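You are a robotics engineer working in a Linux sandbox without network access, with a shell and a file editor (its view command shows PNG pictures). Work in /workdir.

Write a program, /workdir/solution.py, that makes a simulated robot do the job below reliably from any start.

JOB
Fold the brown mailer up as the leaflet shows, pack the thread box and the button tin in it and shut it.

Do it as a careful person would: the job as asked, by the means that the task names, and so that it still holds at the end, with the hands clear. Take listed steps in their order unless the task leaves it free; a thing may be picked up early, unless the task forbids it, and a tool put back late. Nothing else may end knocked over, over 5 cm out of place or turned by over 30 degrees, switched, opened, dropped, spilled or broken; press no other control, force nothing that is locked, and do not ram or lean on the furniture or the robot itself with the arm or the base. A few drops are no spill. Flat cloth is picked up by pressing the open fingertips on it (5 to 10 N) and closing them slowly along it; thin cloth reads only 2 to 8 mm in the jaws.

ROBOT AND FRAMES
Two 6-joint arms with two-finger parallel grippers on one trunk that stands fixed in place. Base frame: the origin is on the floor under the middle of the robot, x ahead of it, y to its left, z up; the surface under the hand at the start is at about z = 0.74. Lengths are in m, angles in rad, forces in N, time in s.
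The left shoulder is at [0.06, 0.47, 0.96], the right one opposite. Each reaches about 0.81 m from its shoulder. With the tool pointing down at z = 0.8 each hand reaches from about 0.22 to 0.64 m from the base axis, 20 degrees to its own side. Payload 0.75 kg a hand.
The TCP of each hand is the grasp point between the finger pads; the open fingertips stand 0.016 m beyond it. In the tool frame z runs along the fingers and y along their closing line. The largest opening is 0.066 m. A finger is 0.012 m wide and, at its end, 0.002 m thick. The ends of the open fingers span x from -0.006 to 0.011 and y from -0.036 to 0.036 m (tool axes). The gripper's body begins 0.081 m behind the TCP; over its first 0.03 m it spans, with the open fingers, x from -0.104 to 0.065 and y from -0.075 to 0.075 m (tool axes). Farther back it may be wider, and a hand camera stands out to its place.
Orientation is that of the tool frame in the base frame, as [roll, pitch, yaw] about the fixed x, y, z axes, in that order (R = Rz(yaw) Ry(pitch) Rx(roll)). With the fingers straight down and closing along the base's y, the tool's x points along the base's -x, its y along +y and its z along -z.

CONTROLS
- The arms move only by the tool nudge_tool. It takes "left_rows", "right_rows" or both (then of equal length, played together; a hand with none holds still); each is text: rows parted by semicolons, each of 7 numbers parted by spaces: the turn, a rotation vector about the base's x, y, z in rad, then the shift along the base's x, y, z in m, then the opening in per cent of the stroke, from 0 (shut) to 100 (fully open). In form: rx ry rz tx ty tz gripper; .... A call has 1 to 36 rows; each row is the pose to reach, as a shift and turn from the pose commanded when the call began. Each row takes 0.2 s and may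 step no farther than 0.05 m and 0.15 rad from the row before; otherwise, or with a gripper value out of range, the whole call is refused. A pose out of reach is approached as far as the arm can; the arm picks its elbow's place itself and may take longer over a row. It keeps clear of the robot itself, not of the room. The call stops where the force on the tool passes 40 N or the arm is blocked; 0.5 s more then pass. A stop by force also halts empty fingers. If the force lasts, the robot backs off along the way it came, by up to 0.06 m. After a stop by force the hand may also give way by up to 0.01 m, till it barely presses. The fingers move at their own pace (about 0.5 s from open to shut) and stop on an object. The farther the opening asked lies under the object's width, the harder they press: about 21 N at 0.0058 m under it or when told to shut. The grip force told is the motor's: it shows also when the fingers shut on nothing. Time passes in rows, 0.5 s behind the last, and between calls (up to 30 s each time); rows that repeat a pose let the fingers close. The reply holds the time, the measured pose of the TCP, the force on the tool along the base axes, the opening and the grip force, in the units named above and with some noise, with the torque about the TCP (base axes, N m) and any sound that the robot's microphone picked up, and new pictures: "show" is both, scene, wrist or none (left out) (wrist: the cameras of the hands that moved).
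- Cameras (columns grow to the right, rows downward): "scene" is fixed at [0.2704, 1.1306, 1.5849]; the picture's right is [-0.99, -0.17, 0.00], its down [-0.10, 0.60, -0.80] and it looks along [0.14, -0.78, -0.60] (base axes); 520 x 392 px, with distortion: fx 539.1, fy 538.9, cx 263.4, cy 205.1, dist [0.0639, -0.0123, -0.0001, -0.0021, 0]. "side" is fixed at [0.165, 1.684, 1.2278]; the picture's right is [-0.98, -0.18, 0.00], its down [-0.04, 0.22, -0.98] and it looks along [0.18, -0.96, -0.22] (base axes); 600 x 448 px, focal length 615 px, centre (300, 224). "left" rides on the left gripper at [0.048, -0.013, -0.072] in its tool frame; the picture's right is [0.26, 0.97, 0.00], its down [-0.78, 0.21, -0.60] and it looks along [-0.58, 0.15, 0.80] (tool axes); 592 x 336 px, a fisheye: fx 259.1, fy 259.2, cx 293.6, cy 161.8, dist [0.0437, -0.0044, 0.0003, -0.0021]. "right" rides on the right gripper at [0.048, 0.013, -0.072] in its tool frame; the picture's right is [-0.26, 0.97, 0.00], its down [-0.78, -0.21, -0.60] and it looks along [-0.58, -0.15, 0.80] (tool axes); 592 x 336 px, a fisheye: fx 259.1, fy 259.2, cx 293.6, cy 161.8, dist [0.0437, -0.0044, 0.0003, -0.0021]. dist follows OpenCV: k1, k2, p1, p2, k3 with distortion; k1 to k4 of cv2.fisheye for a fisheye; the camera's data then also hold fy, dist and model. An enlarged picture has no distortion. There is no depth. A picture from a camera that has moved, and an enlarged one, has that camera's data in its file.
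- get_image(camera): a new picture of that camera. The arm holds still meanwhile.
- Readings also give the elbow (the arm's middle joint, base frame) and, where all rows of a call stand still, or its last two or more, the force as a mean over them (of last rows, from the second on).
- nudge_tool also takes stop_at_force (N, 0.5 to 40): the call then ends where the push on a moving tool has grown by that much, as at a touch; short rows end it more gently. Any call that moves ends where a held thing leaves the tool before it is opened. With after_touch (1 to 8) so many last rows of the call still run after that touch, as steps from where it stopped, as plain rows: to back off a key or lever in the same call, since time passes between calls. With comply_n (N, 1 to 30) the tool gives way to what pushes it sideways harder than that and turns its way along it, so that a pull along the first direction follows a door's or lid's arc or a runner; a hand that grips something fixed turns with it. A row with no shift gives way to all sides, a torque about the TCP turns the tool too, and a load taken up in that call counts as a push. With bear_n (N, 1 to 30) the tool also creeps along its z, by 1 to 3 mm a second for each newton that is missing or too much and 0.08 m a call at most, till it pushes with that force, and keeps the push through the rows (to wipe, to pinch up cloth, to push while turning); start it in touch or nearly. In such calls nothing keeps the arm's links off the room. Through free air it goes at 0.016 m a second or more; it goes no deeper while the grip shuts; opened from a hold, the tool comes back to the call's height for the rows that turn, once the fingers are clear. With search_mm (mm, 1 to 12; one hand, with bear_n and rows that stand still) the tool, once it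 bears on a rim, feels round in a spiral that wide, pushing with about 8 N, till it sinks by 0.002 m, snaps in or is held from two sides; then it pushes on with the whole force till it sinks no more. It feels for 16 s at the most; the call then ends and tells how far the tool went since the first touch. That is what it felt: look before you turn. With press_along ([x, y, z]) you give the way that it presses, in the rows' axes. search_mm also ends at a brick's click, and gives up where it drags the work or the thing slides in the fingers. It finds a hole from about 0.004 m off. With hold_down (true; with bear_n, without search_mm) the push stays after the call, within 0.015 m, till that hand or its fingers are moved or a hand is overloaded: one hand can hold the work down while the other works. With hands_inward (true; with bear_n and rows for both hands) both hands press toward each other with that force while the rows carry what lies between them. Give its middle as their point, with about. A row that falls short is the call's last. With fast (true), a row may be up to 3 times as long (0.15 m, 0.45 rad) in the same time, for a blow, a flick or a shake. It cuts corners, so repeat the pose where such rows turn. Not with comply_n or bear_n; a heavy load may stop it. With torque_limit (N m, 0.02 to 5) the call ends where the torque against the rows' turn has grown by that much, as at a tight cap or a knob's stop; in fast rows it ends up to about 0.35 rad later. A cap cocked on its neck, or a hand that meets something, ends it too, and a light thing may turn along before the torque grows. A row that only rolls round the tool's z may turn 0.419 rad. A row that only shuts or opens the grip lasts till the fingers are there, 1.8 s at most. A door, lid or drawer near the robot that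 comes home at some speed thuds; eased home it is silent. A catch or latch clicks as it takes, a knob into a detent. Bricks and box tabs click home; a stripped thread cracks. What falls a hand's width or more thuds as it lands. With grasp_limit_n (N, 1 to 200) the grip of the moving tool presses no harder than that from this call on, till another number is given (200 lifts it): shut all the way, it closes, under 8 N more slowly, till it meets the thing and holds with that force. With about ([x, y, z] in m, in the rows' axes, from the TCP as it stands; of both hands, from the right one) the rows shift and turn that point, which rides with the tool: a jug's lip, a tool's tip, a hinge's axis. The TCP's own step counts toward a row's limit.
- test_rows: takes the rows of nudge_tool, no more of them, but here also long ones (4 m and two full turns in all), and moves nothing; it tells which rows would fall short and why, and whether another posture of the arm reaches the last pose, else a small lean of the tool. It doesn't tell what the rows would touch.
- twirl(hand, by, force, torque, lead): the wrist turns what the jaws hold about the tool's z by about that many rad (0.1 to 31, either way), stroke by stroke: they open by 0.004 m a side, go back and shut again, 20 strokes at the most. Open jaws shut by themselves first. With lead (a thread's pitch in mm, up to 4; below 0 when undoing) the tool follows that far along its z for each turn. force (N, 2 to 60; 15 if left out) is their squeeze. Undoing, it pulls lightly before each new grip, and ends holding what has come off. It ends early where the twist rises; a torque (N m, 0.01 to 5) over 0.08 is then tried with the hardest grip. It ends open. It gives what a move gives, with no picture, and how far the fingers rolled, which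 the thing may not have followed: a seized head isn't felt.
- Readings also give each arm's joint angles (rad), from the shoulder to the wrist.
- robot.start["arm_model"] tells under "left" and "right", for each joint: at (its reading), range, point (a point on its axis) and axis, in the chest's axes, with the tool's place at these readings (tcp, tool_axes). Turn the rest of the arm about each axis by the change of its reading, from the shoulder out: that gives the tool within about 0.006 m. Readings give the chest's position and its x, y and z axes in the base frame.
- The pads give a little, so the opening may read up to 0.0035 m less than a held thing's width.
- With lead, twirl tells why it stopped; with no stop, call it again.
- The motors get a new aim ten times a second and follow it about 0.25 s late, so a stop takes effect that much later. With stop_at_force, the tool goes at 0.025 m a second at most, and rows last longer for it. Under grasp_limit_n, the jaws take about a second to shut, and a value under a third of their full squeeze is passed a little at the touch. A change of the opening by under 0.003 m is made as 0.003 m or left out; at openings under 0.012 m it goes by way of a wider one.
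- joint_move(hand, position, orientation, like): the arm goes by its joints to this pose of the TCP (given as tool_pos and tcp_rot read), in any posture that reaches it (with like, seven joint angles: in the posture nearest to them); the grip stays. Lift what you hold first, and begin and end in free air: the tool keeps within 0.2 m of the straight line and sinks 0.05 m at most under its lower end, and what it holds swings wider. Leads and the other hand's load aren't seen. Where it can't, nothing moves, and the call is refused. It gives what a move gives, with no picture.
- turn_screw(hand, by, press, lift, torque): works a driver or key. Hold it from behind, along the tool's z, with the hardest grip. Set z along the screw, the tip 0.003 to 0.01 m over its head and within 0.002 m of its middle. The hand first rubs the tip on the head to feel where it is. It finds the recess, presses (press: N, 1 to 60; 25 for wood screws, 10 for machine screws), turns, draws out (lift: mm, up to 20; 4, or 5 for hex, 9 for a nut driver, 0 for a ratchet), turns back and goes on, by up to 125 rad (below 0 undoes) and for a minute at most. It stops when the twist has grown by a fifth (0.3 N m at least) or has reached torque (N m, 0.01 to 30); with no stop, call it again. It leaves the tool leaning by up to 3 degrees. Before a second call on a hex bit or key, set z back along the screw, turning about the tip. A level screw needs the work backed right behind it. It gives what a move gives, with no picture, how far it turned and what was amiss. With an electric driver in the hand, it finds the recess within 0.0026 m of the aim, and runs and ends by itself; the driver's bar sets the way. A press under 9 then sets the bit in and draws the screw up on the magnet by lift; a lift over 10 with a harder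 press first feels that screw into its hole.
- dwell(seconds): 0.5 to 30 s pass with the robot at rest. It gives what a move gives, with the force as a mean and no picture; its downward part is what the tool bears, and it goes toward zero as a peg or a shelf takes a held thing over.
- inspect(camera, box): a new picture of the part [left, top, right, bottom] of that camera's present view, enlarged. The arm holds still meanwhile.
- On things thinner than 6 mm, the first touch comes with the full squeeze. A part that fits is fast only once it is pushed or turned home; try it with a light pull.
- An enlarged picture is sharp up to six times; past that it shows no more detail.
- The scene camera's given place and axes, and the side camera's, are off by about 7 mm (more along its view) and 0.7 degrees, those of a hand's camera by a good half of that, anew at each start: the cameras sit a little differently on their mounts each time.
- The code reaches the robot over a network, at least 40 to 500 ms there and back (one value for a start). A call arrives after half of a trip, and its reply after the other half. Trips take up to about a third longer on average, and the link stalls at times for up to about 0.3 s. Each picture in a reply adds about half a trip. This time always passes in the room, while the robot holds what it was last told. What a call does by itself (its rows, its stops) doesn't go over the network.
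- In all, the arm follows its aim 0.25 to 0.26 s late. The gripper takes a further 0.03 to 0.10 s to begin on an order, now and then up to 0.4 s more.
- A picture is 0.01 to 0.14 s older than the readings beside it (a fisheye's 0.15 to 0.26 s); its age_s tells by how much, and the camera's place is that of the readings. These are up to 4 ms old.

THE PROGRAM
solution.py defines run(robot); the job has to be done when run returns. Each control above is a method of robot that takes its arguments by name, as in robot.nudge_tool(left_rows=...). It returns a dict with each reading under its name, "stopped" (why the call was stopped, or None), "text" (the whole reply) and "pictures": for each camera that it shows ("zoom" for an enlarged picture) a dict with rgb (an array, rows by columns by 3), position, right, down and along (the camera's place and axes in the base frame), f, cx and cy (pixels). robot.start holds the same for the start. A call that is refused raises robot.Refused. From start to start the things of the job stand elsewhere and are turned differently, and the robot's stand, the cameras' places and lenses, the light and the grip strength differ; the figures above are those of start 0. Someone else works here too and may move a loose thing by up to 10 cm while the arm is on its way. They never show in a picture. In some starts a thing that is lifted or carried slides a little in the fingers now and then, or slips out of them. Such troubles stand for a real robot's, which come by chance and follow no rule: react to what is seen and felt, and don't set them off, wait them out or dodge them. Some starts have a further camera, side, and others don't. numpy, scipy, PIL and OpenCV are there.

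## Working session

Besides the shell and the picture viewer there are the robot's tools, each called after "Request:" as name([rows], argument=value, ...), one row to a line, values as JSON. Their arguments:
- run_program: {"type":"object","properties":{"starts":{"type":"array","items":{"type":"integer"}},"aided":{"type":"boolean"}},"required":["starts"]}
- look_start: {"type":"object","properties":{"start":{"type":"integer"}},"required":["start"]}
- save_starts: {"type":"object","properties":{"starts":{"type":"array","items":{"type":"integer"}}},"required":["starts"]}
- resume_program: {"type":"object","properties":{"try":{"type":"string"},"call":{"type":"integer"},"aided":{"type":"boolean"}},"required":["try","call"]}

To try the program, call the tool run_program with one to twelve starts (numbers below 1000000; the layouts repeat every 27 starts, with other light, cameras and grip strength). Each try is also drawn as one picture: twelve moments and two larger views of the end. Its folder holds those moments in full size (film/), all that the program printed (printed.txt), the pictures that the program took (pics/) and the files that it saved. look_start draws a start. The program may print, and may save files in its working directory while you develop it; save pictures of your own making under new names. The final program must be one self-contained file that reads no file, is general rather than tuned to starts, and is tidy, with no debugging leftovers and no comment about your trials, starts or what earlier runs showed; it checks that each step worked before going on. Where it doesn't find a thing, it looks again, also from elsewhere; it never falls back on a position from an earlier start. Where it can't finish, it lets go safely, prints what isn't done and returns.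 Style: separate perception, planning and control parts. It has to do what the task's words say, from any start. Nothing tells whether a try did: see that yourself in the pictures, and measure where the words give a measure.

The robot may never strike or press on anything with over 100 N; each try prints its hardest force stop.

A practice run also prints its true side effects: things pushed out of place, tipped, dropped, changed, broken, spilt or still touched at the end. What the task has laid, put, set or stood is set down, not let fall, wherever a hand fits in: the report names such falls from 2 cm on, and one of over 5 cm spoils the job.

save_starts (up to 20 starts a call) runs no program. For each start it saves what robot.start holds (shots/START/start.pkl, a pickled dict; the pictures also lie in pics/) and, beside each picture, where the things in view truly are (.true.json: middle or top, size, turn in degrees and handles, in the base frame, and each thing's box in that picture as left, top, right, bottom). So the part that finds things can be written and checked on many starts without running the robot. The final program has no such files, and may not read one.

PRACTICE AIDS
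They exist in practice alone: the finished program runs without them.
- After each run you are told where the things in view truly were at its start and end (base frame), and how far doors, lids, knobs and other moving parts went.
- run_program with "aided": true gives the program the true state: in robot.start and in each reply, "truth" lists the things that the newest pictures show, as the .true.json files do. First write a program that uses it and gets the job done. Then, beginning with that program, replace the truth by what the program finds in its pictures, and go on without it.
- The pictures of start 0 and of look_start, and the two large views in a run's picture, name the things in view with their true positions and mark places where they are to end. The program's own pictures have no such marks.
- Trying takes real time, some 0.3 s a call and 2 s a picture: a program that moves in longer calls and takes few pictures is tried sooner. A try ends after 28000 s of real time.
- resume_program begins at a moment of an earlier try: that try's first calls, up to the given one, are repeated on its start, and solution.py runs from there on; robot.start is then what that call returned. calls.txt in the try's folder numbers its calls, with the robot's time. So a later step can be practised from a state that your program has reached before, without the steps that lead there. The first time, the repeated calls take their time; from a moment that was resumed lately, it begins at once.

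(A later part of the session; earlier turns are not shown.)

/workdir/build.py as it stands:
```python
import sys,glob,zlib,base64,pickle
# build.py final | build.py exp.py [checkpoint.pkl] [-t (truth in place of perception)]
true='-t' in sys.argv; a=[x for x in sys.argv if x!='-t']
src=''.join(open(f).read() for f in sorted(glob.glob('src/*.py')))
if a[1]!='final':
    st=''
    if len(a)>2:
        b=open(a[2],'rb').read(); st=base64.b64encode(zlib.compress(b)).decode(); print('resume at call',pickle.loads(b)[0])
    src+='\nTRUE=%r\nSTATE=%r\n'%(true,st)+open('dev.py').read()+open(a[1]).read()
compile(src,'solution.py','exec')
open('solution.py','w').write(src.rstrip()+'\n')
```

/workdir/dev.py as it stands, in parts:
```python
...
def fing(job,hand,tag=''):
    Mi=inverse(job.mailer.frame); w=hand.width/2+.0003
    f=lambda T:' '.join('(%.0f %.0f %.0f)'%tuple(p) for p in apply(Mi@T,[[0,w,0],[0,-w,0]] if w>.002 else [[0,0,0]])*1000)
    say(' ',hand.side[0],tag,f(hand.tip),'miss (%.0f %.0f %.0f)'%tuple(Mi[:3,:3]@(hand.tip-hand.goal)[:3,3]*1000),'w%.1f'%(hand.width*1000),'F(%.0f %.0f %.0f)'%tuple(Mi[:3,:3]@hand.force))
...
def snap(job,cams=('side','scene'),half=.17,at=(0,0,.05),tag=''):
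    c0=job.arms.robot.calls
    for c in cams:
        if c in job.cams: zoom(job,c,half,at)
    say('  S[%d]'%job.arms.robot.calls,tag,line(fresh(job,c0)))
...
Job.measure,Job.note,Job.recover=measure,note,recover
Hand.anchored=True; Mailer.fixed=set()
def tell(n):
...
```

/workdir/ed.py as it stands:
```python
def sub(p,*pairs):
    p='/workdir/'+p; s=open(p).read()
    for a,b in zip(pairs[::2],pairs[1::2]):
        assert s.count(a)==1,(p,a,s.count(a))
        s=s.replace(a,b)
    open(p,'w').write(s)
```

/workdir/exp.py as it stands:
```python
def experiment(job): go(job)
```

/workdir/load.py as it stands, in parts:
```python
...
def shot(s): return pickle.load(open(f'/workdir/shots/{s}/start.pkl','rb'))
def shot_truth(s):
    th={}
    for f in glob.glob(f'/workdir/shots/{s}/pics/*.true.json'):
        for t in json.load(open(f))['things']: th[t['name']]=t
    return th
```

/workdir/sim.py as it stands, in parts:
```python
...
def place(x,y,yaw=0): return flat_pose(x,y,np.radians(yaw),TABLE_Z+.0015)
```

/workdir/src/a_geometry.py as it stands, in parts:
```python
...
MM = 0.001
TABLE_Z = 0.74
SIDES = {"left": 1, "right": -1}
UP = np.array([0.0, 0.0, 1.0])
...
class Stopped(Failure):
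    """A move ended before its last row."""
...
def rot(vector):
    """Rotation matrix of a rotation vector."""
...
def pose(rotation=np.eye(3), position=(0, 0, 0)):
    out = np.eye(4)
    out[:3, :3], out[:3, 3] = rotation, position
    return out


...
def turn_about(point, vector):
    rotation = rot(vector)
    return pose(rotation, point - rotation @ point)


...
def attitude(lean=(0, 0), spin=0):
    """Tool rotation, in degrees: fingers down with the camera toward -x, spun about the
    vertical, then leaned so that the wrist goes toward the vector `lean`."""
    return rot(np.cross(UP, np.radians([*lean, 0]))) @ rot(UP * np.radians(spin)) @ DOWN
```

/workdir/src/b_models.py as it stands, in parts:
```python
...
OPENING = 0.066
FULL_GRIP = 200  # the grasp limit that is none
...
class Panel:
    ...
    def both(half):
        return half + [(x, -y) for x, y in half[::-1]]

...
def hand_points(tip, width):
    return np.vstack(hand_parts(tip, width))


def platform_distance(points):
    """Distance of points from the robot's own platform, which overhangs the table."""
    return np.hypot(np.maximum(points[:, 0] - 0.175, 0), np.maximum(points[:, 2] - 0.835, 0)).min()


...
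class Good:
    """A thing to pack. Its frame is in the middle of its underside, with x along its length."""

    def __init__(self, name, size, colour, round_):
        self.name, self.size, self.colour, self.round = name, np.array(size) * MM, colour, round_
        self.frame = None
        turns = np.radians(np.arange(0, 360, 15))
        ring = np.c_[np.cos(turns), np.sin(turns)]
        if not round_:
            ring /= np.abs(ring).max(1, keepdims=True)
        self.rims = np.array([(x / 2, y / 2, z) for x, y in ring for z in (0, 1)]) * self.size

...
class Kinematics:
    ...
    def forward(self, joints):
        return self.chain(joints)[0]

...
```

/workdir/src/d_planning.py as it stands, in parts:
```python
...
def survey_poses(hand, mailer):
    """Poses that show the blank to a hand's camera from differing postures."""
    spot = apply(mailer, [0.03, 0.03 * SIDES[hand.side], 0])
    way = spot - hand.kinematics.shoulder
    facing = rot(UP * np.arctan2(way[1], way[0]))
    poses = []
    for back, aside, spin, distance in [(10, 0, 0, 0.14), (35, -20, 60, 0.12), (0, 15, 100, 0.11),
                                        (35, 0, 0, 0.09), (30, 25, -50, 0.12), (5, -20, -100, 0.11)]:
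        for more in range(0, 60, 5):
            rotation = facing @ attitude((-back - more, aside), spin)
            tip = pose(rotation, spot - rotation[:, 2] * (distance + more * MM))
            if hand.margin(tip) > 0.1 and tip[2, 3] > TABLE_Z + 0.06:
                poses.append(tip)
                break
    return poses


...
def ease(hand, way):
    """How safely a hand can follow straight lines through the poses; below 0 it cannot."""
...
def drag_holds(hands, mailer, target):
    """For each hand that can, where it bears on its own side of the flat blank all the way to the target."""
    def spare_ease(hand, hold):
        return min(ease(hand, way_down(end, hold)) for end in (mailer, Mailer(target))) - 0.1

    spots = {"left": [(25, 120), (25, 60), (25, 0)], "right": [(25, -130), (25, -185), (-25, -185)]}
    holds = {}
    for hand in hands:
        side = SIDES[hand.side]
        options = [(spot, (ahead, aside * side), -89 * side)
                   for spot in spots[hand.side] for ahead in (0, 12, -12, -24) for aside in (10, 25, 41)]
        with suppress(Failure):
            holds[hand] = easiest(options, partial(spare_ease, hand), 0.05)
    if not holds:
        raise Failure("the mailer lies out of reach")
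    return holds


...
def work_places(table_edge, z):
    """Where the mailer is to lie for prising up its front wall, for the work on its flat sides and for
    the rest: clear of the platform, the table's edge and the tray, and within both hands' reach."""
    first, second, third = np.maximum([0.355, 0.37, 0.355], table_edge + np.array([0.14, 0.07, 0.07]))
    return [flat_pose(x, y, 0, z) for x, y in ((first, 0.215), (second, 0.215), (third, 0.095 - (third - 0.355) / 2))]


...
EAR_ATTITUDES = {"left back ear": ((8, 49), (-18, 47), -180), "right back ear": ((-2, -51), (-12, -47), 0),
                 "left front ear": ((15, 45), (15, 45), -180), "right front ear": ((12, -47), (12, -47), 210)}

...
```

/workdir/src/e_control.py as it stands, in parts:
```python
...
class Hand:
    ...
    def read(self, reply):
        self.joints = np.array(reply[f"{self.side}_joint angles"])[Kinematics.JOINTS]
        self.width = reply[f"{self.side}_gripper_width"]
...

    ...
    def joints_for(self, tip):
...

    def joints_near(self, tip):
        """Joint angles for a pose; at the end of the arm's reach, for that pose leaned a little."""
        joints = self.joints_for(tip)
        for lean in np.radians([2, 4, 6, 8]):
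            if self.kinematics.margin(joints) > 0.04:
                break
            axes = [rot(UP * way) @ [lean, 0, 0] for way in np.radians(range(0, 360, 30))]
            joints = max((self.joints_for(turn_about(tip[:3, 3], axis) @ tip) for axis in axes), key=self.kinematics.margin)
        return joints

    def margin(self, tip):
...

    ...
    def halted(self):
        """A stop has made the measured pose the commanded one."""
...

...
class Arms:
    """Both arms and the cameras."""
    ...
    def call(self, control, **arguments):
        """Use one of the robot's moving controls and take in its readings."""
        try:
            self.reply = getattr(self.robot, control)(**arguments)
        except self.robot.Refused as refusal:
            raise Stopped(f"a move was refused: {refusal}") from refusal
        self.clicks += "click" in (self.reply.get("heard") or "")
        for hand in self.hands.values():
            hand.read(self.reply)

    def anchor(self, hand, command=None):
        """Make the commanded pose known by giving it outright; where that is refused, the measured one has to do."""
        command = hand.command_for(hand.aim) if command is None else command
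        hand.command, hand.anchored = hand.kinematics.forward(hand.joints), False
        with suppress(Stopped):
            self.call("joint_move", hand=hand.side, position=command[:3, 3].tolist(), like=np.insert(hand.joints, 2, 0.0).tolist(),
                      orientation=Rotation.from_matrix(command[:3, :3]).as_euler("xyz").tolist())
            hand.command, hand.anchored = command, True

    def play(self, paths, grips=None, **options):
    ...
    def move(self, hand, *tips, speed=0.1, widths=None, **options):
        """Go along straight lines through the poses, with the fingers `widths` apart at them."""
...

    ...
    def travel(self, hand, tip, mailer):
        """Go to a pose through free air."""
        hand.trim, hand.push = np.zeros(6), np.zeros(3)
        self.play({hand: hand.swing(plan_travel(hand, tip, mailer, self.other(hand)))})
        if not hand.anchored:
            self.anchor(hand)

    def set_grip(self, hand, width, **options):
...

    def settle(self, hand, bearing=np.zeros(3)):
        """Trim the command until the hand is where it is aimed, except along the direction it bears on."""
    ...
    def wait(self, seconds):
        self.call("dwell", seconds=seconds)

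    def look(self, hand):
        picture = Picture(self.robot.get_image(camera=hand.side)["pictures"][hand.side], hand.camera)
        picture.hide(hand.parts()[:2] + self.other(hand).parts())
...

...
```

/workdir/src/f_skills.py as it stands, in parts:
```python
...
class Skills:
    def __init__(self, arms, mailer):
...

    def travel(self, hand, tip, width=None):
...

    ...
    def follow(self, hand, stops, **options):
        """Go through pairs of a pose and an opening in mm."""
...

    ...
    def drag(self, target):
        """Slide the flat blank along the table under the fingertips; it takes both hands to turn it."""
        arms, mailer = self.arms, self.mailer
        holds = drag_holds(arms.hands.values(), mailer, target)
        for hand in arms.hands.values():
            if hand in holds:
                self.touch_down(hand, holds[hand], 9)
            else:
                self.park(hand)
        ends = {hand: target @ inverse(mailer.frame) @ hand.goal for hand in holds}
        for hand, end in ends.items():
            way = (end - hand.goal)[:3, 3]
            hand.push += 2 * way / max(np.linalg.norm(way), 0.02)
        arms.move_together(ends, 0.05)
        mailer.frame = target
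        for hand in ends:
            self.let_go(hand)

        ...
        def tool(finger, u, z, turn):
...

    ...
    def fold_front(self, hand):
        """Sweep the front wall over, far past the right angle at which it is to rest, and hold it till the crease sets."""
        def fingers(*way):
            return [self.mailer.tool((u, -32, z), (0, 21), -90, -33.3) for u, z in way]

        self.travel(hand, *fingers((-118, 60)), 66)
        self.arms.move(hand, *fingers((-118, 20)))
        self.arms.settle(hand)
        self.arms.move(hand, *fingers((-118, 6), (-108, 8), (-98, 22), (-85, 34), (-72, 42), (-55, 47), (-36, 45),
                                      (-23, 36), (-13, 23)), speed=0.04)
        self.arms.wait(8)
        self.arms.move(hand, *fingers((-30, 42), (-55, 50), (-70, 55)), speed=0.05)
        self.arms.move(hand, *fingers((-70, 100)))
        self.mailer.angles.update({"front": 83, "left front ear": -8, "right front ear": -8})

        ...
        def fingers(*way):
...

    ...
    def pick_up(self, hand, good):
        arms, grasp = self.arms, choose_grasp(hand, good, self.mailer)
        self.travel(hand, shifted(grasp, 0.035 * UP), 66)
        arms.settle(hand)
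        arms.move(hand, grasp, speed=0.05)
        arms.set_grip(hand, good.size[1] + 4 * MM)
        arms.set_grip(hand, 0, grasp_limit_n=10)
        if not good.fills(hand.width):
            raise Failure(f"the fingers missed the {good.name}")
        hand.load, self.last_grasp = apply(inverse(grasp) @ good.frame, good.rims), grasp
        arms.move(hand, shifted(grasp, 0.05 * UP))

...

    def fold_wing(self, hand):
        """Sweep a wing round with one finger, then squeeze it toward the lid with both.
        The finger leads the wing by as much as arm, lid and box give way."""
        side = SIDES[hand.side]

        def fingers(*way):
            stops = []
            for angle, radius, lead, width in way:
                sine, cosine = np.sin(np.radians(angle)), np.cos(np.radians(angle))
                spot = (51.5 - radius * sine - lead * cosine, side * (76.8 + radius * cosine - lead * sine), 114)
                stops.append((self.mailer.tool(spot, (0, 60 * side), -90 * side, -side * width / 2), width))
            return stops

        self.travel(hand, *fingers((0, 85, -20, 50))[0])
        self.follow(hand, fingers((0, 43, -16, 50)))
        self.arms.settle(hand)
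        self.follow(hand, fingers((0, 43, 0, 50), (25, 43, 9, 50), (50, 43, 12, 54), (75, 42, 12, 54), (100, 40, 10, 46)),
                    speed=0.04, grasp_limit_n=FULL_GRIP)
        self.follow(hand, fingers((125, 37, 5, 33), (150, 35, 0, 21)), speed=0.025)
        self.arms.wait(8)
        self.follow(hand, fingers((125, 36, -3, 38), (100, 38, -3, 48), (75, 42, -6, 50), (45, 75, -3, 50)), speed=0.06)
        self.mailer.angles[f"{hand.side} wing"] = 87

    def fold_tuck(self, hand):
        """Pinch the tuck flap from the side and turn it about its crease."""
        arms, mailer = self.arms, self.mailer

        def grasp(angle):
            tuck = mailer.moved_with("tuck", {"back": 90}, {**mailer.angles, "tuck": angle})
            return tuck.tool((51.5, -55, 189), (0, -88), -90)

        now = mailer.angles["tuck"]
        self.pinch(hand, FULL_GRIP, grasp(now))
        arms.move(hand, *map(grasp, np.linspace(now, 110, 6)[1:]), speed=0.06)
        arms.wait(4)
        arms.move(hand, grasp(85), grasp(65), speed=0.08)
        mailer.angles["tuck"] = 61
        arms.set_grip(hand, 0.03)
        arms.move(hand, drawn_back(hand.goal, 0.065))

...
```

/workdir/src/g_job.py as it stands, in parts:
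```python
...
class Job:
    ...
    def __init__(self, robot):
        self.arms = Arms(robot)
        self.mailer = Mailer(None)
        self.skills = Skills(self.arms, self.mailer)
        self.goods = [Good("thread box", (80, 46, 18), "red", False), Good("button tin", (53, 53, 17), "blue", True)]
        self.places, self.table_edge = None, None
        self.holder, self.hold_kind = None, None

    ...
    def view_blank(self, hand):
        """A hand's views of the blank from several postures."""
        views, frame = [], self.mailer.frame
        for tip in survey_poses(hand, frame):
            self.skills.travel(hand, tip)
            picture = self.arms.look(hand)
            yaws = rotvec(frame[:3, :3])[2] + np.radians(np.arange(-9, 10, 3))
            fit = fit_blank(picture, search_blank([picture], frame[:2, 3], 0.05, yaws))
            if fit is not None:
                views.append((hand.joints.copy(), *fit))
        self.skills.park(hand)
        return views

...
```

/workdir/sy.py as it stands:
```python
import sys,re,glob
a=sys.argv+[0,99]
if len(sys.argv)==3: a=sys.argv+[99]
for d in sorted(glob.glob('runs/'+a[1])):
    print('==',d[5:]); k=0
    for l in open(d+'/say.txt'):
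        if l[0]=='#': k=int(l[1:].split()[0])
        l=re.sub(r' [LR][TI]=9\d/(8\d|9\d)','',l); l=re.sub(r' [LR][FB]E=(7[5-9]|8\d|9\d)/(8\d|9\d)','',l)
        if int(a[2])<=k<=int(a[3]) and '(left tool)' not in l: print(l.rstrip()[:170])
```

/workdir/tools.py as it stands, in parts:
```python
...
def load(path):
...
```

```bash
cd /workdir; python - <<'E'
from ed import sub
sub('src/d_planning.py','np.maximum([0.355, 0.37, 0.355]','np.maximum([0.378, 0.372, 0.355]',
'"right front ear": ((12, -47), (12, -47), 210)','"right front ear": ((14, -47), (9, -49), 222)',
'''        for more in range(0, 60, 5):
            rotation = facing @ attitude((-back - more, aside), spin)
            tip = pose(rotation, spot - rotation[:, 2] * (distance + more * MM))
            if hand.margin(tip) > 0.1 and tip[2, 3] > TABLE_Z + 0.06:
''','''        for more in [*range(0, 60, 5), -10, -20, -30]:
            rotation = facing @ attitude((-back - more, aside), spin)
            tip = pose(rotation, spot - rotation[:, 2] * (distance + abs(more) * MM))
            if ease(hand, [tip]) > 0.1 and tip[2, 3] > TABLE_Z + 0.06:
''')
sub('src/e_control.py','''        """Joint angles for a pose; at the end of the arm's reach, for that pose leaned a little."""
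        joints = self.joints_for(tip)
        for lean in np.radians([2, 4, 6, 8]):
            if self.kinematics.margin(joints) > 0.04:
                break
            axes = [rot(UP * way) @ [lean, 0, 0] for way in np.radians(range(0, 360, 30))]
            joints = max((self.joints_for(turn_about(tip[:3, 3], axis) @ tip) for axis in axes), key=self.kinematics.margin)
        return joints
''','''        """Joint angles for a pose; at the end of the arm's reach or by the platform, for that pose leaned a little."""
        def room(pose_):
            return min(self.margin(pose_), 10 * platform_distance(hand_points(pose_, self.grip * OPENING / 100)) - 0.04)

        leaned = tip
        for lean in np.radians([2, 4, 6, 8]):
            if room(leaned) > 0.04:
                break
            axes = [rot(UP * way) @ [lean, 0, 0] for way in np.radians(range(0, 360, 30))]
            leaned = max((turn_about(tip[:3, 3], axis) @ tip for axis in axes), key=room)
        return self.joints_for(leaned)
''',
'''            hand.command, hand.anchored = command, True
''','''            hand.anchored = not self.reply["stopped"]
            hand.command = command if hand.anchored else hand.kinematics.forward(hand.joints)

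    def give_up(self, reason):
        """A stop has reset both hands' commands."""
        for hand in self.hands.values():
            hand.halted()
            self.anchor(hand)
        raise Stopped(reason)
''',
'''                for hand in self.hands.values():
                    hand.halted()
                    self.anchor(hand)
                raise Stopped(stopped or "a hand could not follow its way")
''','''                self.give_up(stopped or "a hand could not follow its way")
''',
'''        if not hand.anchored:
            self.anchor(hand)
''','''        if not hand.anchored or np.linalg.norm((hand.tip - hand.goal)[:3, 3]) > 0.014:
            self.anchor(hand)
''',
'''        self.call("dwell", seconds=seconds)
''','''        self.call("dwell", seconds=seconds)
        if self.reply["stopped"]:
            self.give_up(self.reply["stopped"])
''')
sub('src/f_skills.py','''(-55, 47), (-36, 45),
                                      (-23, 36), (-13, 23)), speed=0.04)
        self.arms.wait(8)
''','''(-55, 47), (-36, 45),
                                      (-23, 36)), speed=0.04)
        self.arms.move(hand, *fingers((-13, 23)), speed=0.004)  # the ears' corners rub on the sides and give way slowly
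        self.arms.wait(7)
''','hand.push += 2 * way','hand.push += 3 * way','side * (76.8 + radius * cosine - lead * sine), 114)','side * (76.8 + radius * cosine - lead * sine), 104)',
'arms.set_grip(hand, 0, grasp_limit_n=10)','arms.set_grip(hand, 0, grasp_limit_n=good.squeeze)')
sub('src/b_models.py','''    def __init__(self, name, size, colour, round_):
        self.name, self.size, self.colour, self.round = name, np.array(size) * MM, colour, round_
        self.frame = None
''','''    def __init__(self, name, size, colour, round_, squeeze):
        self.name, self.size, self.colour, self.round = name, np.array(size) * MM, colour, round_
        self.squeeze, self.frame = squeeze, None
''')
sub('src/g_job.py','''[Good("thread box", (80, 46, 18), "red", False), Good("button tin", (53, 53, 17), "blue", True)]''',
'''[Good("thread box", (80, 46, 18), "red", round_=False, squeeze=10),
                      Good("button tin", (53, 53, 17), "blue", round_=True, squeeze=18)]''',
'''            self.skills.travel(hand, tip)
            picture = self.arms.look(hand)
''','''            with suppress(Failure):
                self.skills.travel(hand, tip)
            picture = self.arms.look(hand)
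''')
E
python scan.py 0,1 "378 215 0" "358 215 8"; python scan.py 5,6,7 "372 215 0" "362 215 -5" "355 215 -8" "362 215 6" "388 220 4"; python dry.py 4 -c | cut -c1-150
python - <<'E'
from sim import *
for n in (4,23,8,17):
    t=shot_truth(n); m=t['brown mailer']; A=Arms(type('R',(),{'start':shot(n)})); F=place(*m['centre'][:2],m['yaw']+90)
    print(n,[[int(platform_distance(hand_points(p,OPENING))*1000) for p in survey_poses(h,F)] for h in A.hands.values()])
E
```

```text
378 215 0 | #0 l0.41/36 r0.29/99 | #1 l0.28/42 r0.29/99
358 215 8 | #0 l0.41/10 r0.26/99 | #1 l0.19/21 r0.26/99
372 215 0 | #5 l0.58/29 r0.16/66 | #6 l0.55/67 r0.07/99 | #7 l0.55/67 r0.13/36
362 215 -5 | #5 l0.58/42 r0.18/47 | #6 l0.60/67 r0.10/99 | #7 l0.60/67 r0.19/10
355 215 -8 | #5 l0.59/49 r0.20/34 | #6 l0.62/66 r0.05/92 | #7 l0.62/66 r0.21/0
362 215 6 | #5 l0.60/7 r0.15/68 | #6 l0.48/47 r0.03/99 | #7 l0.48/47 r0.10/56
388 220 4 | #5 l0.56/28 r0.07/90 | #6 FAIL right hand | #7 l0.53/76 r0.05/72
  3 fold_back 1472  left margin 0.24 gap 90 rail/LW:-1
  3 fold_back 1484  left margin 0.35 gap 77 rail/lid:3 rail/tuck:-1 rail/LW:3
  4 fold_ear 1518  left margin 0.50 gap 107 cam/LW:2
  6 fold_ear 1516  right margin 0.07 gap 184 
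  6 fold_ear 1518  right margin 0.09 gap 100 d405/RW:3
  9 squeeze_side 1547  right margin 0.32 gap 14 
  15 fold_wing 1642  left margin 0.63 gap 61 rail/LW:2
  17 fold_wing 1642  right margin 0.50 gap 87 rail/RW:2
  18 press_lid 1684  left margin 0.72 gap 281 rail/tuck:-1
  18 press_lid 1685  left margin 0.74 gap 281 rail/tuck:0
  18 press_lid 1688  left margin 0.76 gap 263 rail/tuck:-1
4 done 684 s
4 [[72, 28, 100, 34, 66, 39], [58, 53, 40, 25, 13, 93]]
23 [[77, 29, 103, 37, 59, 42], [70, 67, 49, 19, 11, 104]]
8 [[194, 71, 232, 139, 154, 130], [174, 184, 94, 137, 89, 218]]
17 [[160, 39, 199, 106, 152, 80], [168, 129, 113, 113, 47, 207]]
```

```bash
cd /workdir; sed -i 's/^Hand.anchored=True; Mailer.fixed=set()/Hand.anchored=True; Mailer.fixed=set(); Good.squeeze=18/' dev.py; echo 'def experiment(job): go(job,17)' > exp2.py; python build.py exp2.py runs/069_start13/ck_14.pkl
```

```text
resume at call 339
```

Request:
resume_program(try="069_start13", call=339, aided=true)

```text
start 13: the program ran to its end; ended at 946 s after 161 calls; force stops 0; side effects: none; picture: runs/070_start13/film.png
truly, at the start (base frame, m): brown mailer middle [0.349, 0.144, 0.741], turned -69.0 degrees; thread box middle [0.458, -0.201, 0.753], turned -135.0 degrees; brown mailer inside top [0.353, 0.146, 0.743], turned -69.0 degrees; button tin middle [0.393, -0.146, 0.752], turned -121.0 degrees; brown mailer left lid wing middle [0.464, 0.294, 0.741], turned to 0.0 degrees (shut 90.0, open 0.0); brown mailer left back ear middle [0.385, 0.273, 0.741], turned to 0.0 degrees (shut 90.0, open 0.0); goods tray middle [0.427, -0.175, 0.746], turned -131.0 degrees; brown mailer lid middle [0.499, 0.202, 0.741], turned to -0.0 degrees (shut 90.0, open 0.0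); brown mailer back wall middle [0.425, 0.173, 0.741], turned to -0.0 degrees (shut 90.0, open 0.0); brown mailer left outer wall middle [0.307, 0.254, 0.741], turned to -0.0 degrees (shut 90.0, open 0.0); brown mailer tuck flap middle [0.57, 0.229, 0.741], turned to -0.0 degrees (shut 90.0, open 0.0); brown mailer left wall top middle [0.295, 0.285, 0.741], turned to -0.0 degrees (shut 90.0, open 0.0); brown mailer right inner wall middle [0.415, -0.026, 0.741], turned to -0.0 degrees (shut 90.0, open 0.0); brown mailer left inner wall middle [0.284, 0.315, 0.741], turned to -0.0 degrees (shut 90.0, open 0.0); brown mailer right wall top middle [0.404, 0.003, 0.741], turned to -0.0 degrees (shut 90.0, open 0.0); brown mailer right lid wing middle [0.535, 0.11, 0.741], turned to 0.0 degrees (shut 90.0, open 0.0)
truly, at the end (base frame, m): brown mailer middle [0.356, 0.084, 0.741], turned -91.0 degrees; thread box middle [0.363, 0.133, 0.752], turned -8.0 degrees; brown mailer inside top [0.36, 0.084, 0.743], turned -91.0 degrees; button tin middle [0.357, 0.06, 0.751], turned 147.0 degrees; brown mailer right lid wing middle [0.387, 0.006, 0.851], turned to 89.1 degrees (shut 90.0, open 0.0); brown mailer left lid wing middle [0.389, 0.162, 0.851], turned to 87.1 degrees (shut 90.0, open 0.0); brown mailer tuck flap middle [0.388, 0.084, 0.913], turned to 61.2 degrees (shut 90.0, open 0.0); brown mailer right wall top middle [0.355, -0.001, 0.801], turned to 81.8 degrees (shut 90.0, open 0.0); brown mailer left wall top middle [0.357, 0.169, 0.8], turned to 91.9 degrees (shut 90.0, open 0.0); brown mailer lid middle [0.409, 0.083, 0.85], turned to -0.9 degrees (shut 90.0, open 0.0); brown mailer right outer wall middle [0.355, -0.004, 0.771], turned to 89.6 degrees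 (shut 90.0, open 0.0); brown mailer right inner wall middle [0.355, 0.003, 0.773], turned to 97.4 degrees (shut 90.0, open 0.0); brown mailer right back ear middle [0.384, -0.001, 0.77], turned to 89.4 degrees (shut 90.0, open 0.0); brown mailer left outer wall middle [0.357, 0.173, 0.771], turned to 89.5 degrees (shut 90.0, open 0.0); brown mailer left back ear middle [0.386, 0.169, 0.77], turned to 89.4 degrees (shut 90.0, open 0.0); brown mailer left inner wall middle [0.357, 0.166, 0.772], turned to 87.4 degrees (shut 90.0, open 0.0)
truly, parts that move: brown mailer left lid wing turns from 90 (shut) to 0 (open) degrees: 0 at the start, 0 to 147.8 on the way, 87.1 at the end; brown mailer left back ear turns from 90 (shut) to 0 (open) degrees: 0 at the start, -32.8 to 158.6 on the way, 89.4 at the end; brown mailer lid turns from 90 (shut) to 0 (open) degrees: -0 at the start, -2.9 to 6.6 on the way, -0.9 at the end; brown mailer back wall turns from 90 (shut) to 0 (open) degrees: -0 at the start, -0 to 149.6 on the way, 89.6 at the end; brown mailer left outer wall turns from 90 (shut) to 0 (open) degrees: -0 at the start, -0 to 90.5 on the way, 89.5 at the end; brown mailer tuck flap turns from 90 (shut) to 0 (open) degrees: -0 at the start, -0.1 to 107.9 on the way, 61.2 at the end; brown mailer left wall top turns from 90 (shut) to 0 (open) degrees: -0 at the start, -0 to 99.2 on the way, 91.9 at the end; brown mailer right inner wall turns from 90 (shut) to 0 (open) degrees: -0 at the start, -0 to 110.5 on the way, 97.4 at the end
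step 18 DONE
```

```bash
cd /workdir; python sy.py 070_start13 14 17 | cut -c1-150; python - <<'E'
import pickle
for d in ('069_start13','070_start13'):
    log=pickle.load(open(f'runs/{d}/log.pkl','rb'))
    for e in log:
        r=e['r']
        if 349<=e['call']<=356 and 'right_gripper_width' in r: print(d,e['call'],r['t'],[w[0] for w in e['where']][-4:-2],r['right_tool_pos'],r['right_gripper_width'],r['right_grip_force'],(r['stopped'] or '')[:60],r.get('heard'))
E
```

```text
== 070_start13
#14 [339] t638 pack the button tin
 G[342] button tin q0.98 uv(26 -228) z752 t0 d(-1 1 0)
 G[344] button tin q0.99 uv(27 -227) z752 t0 d(-0 2 0)
 O[352] q0.96 (355 79 y3) d(-3 -1 1)
 RECOVER[356] the button tin slipped from the fingers pack:1924 put_in:1602
 O[363] q0.95 (354 82 y2) d(-4 1 1)
 G[363] button tin q1.00 uv(-53 -120) z748 t0 d(-1 -0 0)
 O[372] q0.88 (353 98 y-1) d(-5 4 1)
 O[379] q0.91 (356 95 y-1) d(-2 0 1)
 G[382] button tin q0.99 uv(-47 -136) z748 t0 d(-1 -0 0)
 G[385] button tin q0.99 uv(-48 -134) z748 t0 d(-2 2 0)
 O[392] q0.94 (355 95 y-1) d(-3 -0 1)
 O[405] q0.95 (354 92 y-0) d(-3 1 1)
 G[405] button tin q0.62 uv(4 -16) z751 t0 d(-2 7 0)
#15 [405] t750 fold the left wing in
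 O[411] q0.82 (355 92 y-0) d(-3 -2 2)  LW=2/7
 O[424] q0.95 (352 92 y-1) d(-3 1 1)  LW=87/87
#16 [424] t799 fold the tuck flap in
 O[432] q0.86 (353 91 y-0) d(-4 4 1)
 O[444] q0.79 (358 89 y1) d(2 -1 1)  tuck=63/62
#17 [444] t838 fold the right wing in
 O[458] q0.85 (344 87 y-3) d(-4 1 1)  LT=84/90 RW=27/27
 RECOVER[458] it did not hold
 O[462] q0.94 (344 87 y-3) d(-4 1 1)  LT=84/90 RW=27/27
 O[473] q0.90 (357 90 y-1) d(-2 2 0)  LT=84/90 LW=88/103
 O[480] q0.94 (356 89 y-1) d(-3 0 0)  LT=84/90
 O[487] q0.86 (358 87 y1) d(-2 3 1)  LT=84/90
 O[500] q0.96 (354 85 y-0) d(-2 1 1)  LT=84/92 RW=89/89
069_start13 349 654.1 ['pick_up', 'set_grip'] [0.3858, -0.1472, 0.765] 0.0518 8.6  None
069_start13 350 655.3 ['pick_up', 'move'] [0.3853, -0.1451, 0.8165] 0.0518 8.7  None
069_start13 351 656.2 ['travel', 'travel'] [0.3853, -0.1451, 0.817] 0.0518 8.2  None
069_start13 353 659.6 ['travel', 'travel'] [0.3382, -0.0415, 0.8992] 0.0255 0.0 stopped in row 6 (right hand): the held thing left the tool; None
069_start13 354 660.4 ['play', 'take_up'] [0.3382, -0.0417, 0.899] 0.0146 0.1  None
069_start13 355 661.3 ['play', 'take_up'] [0.3256, -0.0274, 0.9143] 0.0 0.1  None
069_start13 356 662.7 ['travel', 'travel'] [0.3269, 0.0522, 0.8547] 0.0 0.1  None
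070_start13 349 653.0 ['pick_up', 'set_grip'] [0.3871, -0.1476, 0.7655] 0.0518 15.9  None
070_start13 350 654.2 ['pick_up', 'move'] [0.3874, -0.1462, 0.8165] 0.0518 16.4  None
070_start13 351 655.0 ['travel', 'travel'] [0.3873, -0.1462, 0.8168] 0.0518 16.4  None
070_start13 353 658.2 ['travel', 'travel'] [0.3364, -0.0375, 0.9025] 0.0118 0.0 stopped in row 6 (right hand): the held thing left the tool; None
070_start13 354 659.0 ['play', 'take_up'] [0.3364, -0.0381, 0.9023] 0.0008 0.1  None
070_start13 355 659.8 ['play', 'take_up'] [0.3275, -0.027, 0.914] 0.0008 0.1  None
070_start13 356 661.2 ['travel', 'travel'] [0.328, 0.0515, 0.8552] 0.0008 0.1  None
```

```bash
cd /workdir; python - <<'E'
from ed import sub
sub('src/f_skills.py','grasp_limit_n=good.squeeze','grasp_limit_n=10')
sub('src/b_models.py','''    def __init__(self, name, size, colour, round_, squeeze):
        self.name, self.size, self.colour, self.round = name, np.array(size) * MM, colour, round_
        self.squeeze, self.frame = squeeze, None
''','''    def __init__(self, name, size, colour, round_):
        self.name, self.size, self.colour, self.round = name, np.array(size) * MM, colour, round_
        self.frame = None
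''')
sub('src/g_job.py','''[Good("thread box", (80, 46, 18), "red", round_=False, squeeze=10),
                      Good("button tin", (53, 53, 17), "blue", round_=True, squeeze=18)]''','''[Good("thread box", (80, 46, 18), "red", False), Good("button tin", (53, 53, 17), "blue", True)]''')
sub('dev.py','; Good.squeeze=18','')
E
cat > exp2.py <<'E'
def experiment(job):
    S,A,M=job.skills,job.arms,job.mailer; hand=A.right; side=-1
    def fingers(*way):
        stops=[]
        for angle,radius,lead,width in way:
            sine,cosine=np.sin(np.radians(angle)),np.cos(np.radians(angle))
            spot=(51.5-radius*sine-lead*cosine,side*(76.8+radius*cosine-lead*sine),104)
            stops.append((M.tool(spot,(0,60*side),-90*side,-side*width/2),width))
        return stops
    S.travel(hand,*fingers((0,85,-20,50))[0]); S.follow(hand,fingers((0,43,-16,50))); A.settle(hand)
    for w in ((0,43,0,50),(25,43,9,50),(50,43,12,54),(75,42,12,54)):
        S.follow(hand,fingers(w),speed=.04,grasp_limit_n=FULL_GRIP); fing(job,hand,w); snap(job,half=.07,at=(.04,-.08,.08))
E
python build.py exp2.py runs/070_start13/ck_17.pkl
```

```text
resume at call 444
```

Request:
resume_program(try="070_start13", call=444, aided=true)

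```text
start 13: the program ran to its end; ended at 850 s after 14 calls; force stops 0; side effects: parcel left side is still touched; parcel left inner is still touched; parcel tin was dropped, not set down; button tin was let fall 13 cm into its place; picture: runs/071_start13/film.png
truly, at the start (base frame, m): brown mailer middle [0.349, 0.144, 0.741], turned -69.0 degrees; thread box middle [0.458, -0.201, 0.753], turned -135.0 degrees; brown mailer inside top [0.353, 0.146, 0.743], turned -69.0 degrees; button tin middle [0.393, -0.146, 0.752], turned -121.0 degrees; brown mailer left lid wing middle [0.464, 0.294, 0.741], turned to 0.0 degrees (shut 90.0, open 0.0); brown mailer left back ear middle [0.385, 0.273, 0.741], turned to 0.0 degrees (shut 90.0, open 0.0); goods tray middle [0.427, -0.175, 0.746], turned -131.0 degrees; brown mailer lid middle [0.499, 0.202, 0.741], turned to -0.0 degrees (shut 90.0, open 0.0); brown mailer back wall middle [0.425, 0.173, 0.741], turned to -0.0 degrees (shut 90.0, open 0.0); brown mailer left outer wall middle [0.307, 0.254, 0.741], turned to -0.0 degrees (shut 90.0, open 0.0); brown mailer tuck flap middle [0.57, 0.229, 0.741], turned to -0.0 degrees (shut 90.0, open 0.0); brown mailer left wall top middle [0.295, 0.285, 0.741], turned to -0.0 degrees (shut 90.0, open 0.0); brown mailer right inner wall middle [0.415, -0.026, 0.741], turned to -0.0 degrees (shut 90.0, open 0.0); brown mailer left inner wall middle [0.284, 0.315, 0.741], turned to -0.0 degrees (shut 90.0, open 0.0); brown mailer right wall top middle [0.404, 0.003, 0.741], turned to -0.0 degrees (shut 90.0, open 0.0); brown mailer right lid wing middle [0.535, 0.11, 0.741], turned to 0.0 degrees (shut 90.0, open 0.0)
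truly, at the end (base frame, m): brown mailer middle [0.355, 0.09, 0.742], turned -90.0 degrees; thread box middle [0.361, 0.139, 0.752], turned -8.0 degrees; brown mailer inside top [0.359, 0.09, 0.744], turned -90.0 degrees; button tin middle [0.352, 0.038, 0.753], turned -59.0 degrees; brown mailer right lid wing middle [0.408, -0.007, 0.853], turned to 0.9 degrees (shut 90.0, open 0.0); brown mailer left wall top middle [0.354, 0.176, 0.801], turned to 83.6 degrees (shut 90.0, open 0.0); brown mailer left front ear middle [0.325, 0.176, 0.77], turned to 89.5 degrees (shut 90.0, open 0.0); brown mailer left inner wall middle [0.354, 0.173, 0.773], turned to 96.8 degrees (shut 90.0, open 0.0); brown mailer left outer wall middle [0.354, 0.179, 0.771], turned to 89.6 degrees (shut 90.0, open 0.0); brown mailer left back ear middle [0.384, 0.176, 0.77], turned to 89.5 degrees (shut 90.0, open 0.0); brown mailer right wall top middle [0.355, 0.006, 0.803], turned to 80.6 degrees (shut 90.0, open 0.0); brown mailer left lid wing middle [0.386, 0.169, 0.851], turned to 88.8 degrees (shut 90.0, open 0.0); brown mailer right back ear middle [0.384, 0.006, 0.772], turned to 89.4 degrees (shut 90.0, open 0.0); brown mailer right inner wall middle [0.355, 0.009, 0.775], turned to 98.6 degrees (shut 90.0, open 0.0); brown mailer right outer wall middle [0.355, 0.002, 0.773], turned to 89.6 degrees (shut 90.0, open 0.0); brown mailer front wall middle [0.303, 0.09, 0.772], turned to 89.6 degrees (shut 90.0, open 0.0)
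truly, parts that move: brown mailer left lid wing turns from 90 (shut) to 0 (open) degrees: 0 at the start, 0 to 150.2 on the way, 88.8 at the end; brown mailer left back ear turns from 90 (shut) to 0 (open) degrees: 0 at the start, 0 to 89.5 on the way, 89.5 at the end; brown mailer lid turns from 90 (shut) to 0 (open) degrees: -0 at the start, -3 to -0 on the way, -0.5 at the end; brown mailer back wall turns from 90 (shut) to 0 (open) degrees: -0 at the start, -0 to 89.7 on the way, 89.4 at the end; brown mailer left outer wall turns from 90 (shut) to 0 (open) degrees: -0 at the start, -0 to 89.7 on the way, 89.6 at the end; brown mailer tuck flap turns from 90 (shut) to 0 (open) degrees: -0 at the start, -0 to 108.4 on the way, 62.1 at the end; brown mailer left wall top turns from 90 (shut) to 0 (open) degrees: -0 at the start, -0 to 83.6 on the way, 83.6 at the end; brown mailer right inner wall turns from 90 (shut) to 0 (open) degrees: -0 at the start, -0 to 100.1 on the way, 98.6 at the end
step 17 DONE
```

```bash
cd /workdir; cut -c1-260 runs/071_start13/say.txt; ls runs/071_start13/pics | tail; python - <<'E'
import glob,cv2,numpy as np
fs=sorted(glob.glob('runs/071_start13/pics/*zoom*.png'))
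ims=[cv2.resize(cv2.imread(f),(400,300)) for f in fs]
n=len(ims)//4
cv2.imwrite('v/a.png',np.vstack([np.hstack(ims[k::n]) for k in range(n)]))
E
```

```text
  r (0, 43, 0, 50) (50 -122 97) (101 -123 97) miss (-1 -3 -7) w49.8 F(10 5 -7)
  S[449]  (355 90 743 y0 t1) front=90 back=89 LO=90 LT=83 LI=97 LFE=90 LBE=90 LW=89 RO=90 RT=81 RBE=89
  r (25, 43, 9, 50) (24 -114 97) (75 -114 97) miss (-1 -2 -7) w49.8 F(10 5 -7)
  S[452]  (355 90 743 y0 t1) front=90 LO=90 LT=84 LI=97 LFE=90 LBE=90 LW=89 RO=90 RT=81 RI=99 RBE=89
  r (50, 43, 12, 54) (10 -98 98) (63 -98 98) miss (-1 -3 -6) w52.9 F(4 4 -5)
  S[455]  (355 90 743 y0 t1) front=90 LO=90 LT=84 LI=97 LFE=90 LBE=90 LW=89 RO=90 RT=81 RI=99 RBE=89
  r (75, 42, 12, 54) (10 -75 103) (63 -76 103) miss (2 0 -1) w52.9 F(-5 -5 3)
  S[458]  (355 90 742 y0 t1) front=90 LO=90 LT=84 LI=97 LFE=90 LBE=90 LW=89 RO=90 RT=81 RI=99 RBE=89
506_zoom.json
506_zoom.png
508_zoom.json
508_zoom.png
509_zoom.json
509_zoom.png
511_zoom.json
511_zoom.png
512_zoom.json
512_zoom.png
```

View /workdir/v/a.png

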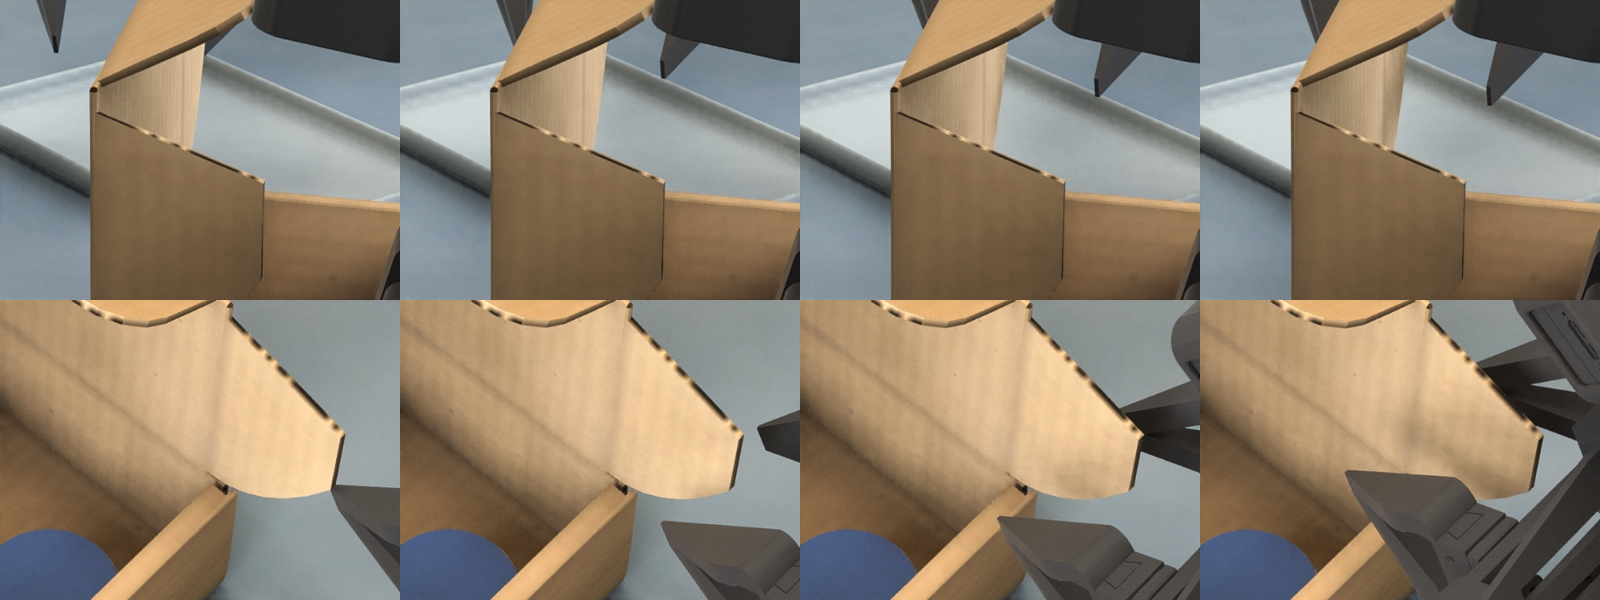

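```bash
cd /workdir; python - <<'E'
s=open('src/f_skills.py').read()
a=s.index('    def fold_wing(self, hand):'); b=s.index('    def fold_tuck(self, hand):')
s=s[:a]+'''    def fold_wing(self, hand):
        """Sweep a wing round with one finger, then squeeze it toward the lid with both. The finger
        goes ahead of the wing's crease by as much more as arm, lid and box give way."""
        side = SIDES[hand.side]

        def fingers(*way):
            return [(self.mailer.tool((51.5 - ahead, side * (76.8 + outward), 113), (0, 60 * side), -90 * side, -side * width / 2),
                     width) for ahead, outward, width in way]

        self.travel(hand, *fingers((-20, 85, 50))[0])
        self.follow(hand, fingers((-18, 39, 50)))
        self.arms.settle(hand)
        self.follow(hand, fingers((0, 39, 50), (29, 35, 50), (42, 25, 54), (46, 12, 54), (44, -2, 54), (38, -17, 46)),
                    speed=0.04, grasp_limit_n=FULL_GRIP)
        self.follow(hand, fingers((27.5, -25, 33), (17.5, -30, 21)), speed=0.025)
        self.arms.wait(8)
        self.follow(hand, fingers((31, -18, 38), (38, -4, 48), (39, 17, 50), (51, 55, 50)), speed=0.06)
        self.mailer.angles[f"{hand.side} wing"] = 87

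'''+s[b:]
open('src/f_skills.py','w').write(s)
E
python dry.py 20 -c | cut -c1-120 | tail -7; python build.py exp.py
```

```text
  6 fold_ear 1516  right margin 0.07 gap 184 
  6 fold_ear 1518  right margin 0.09 gap 100 d405/RW:3
  9 squeeze_side 1547  right margin 0.32 gap 14 
  18 press_lid 1680  left margin 0.72 gap 281 rail/tuck:-1
  18 press_lid 1681  left margin 0.74 gap 281 rail/tuck:0
  18 press_lid 1684  left margin 0.76 gap 263 rail/tuck:-1
20 done 695 s
```

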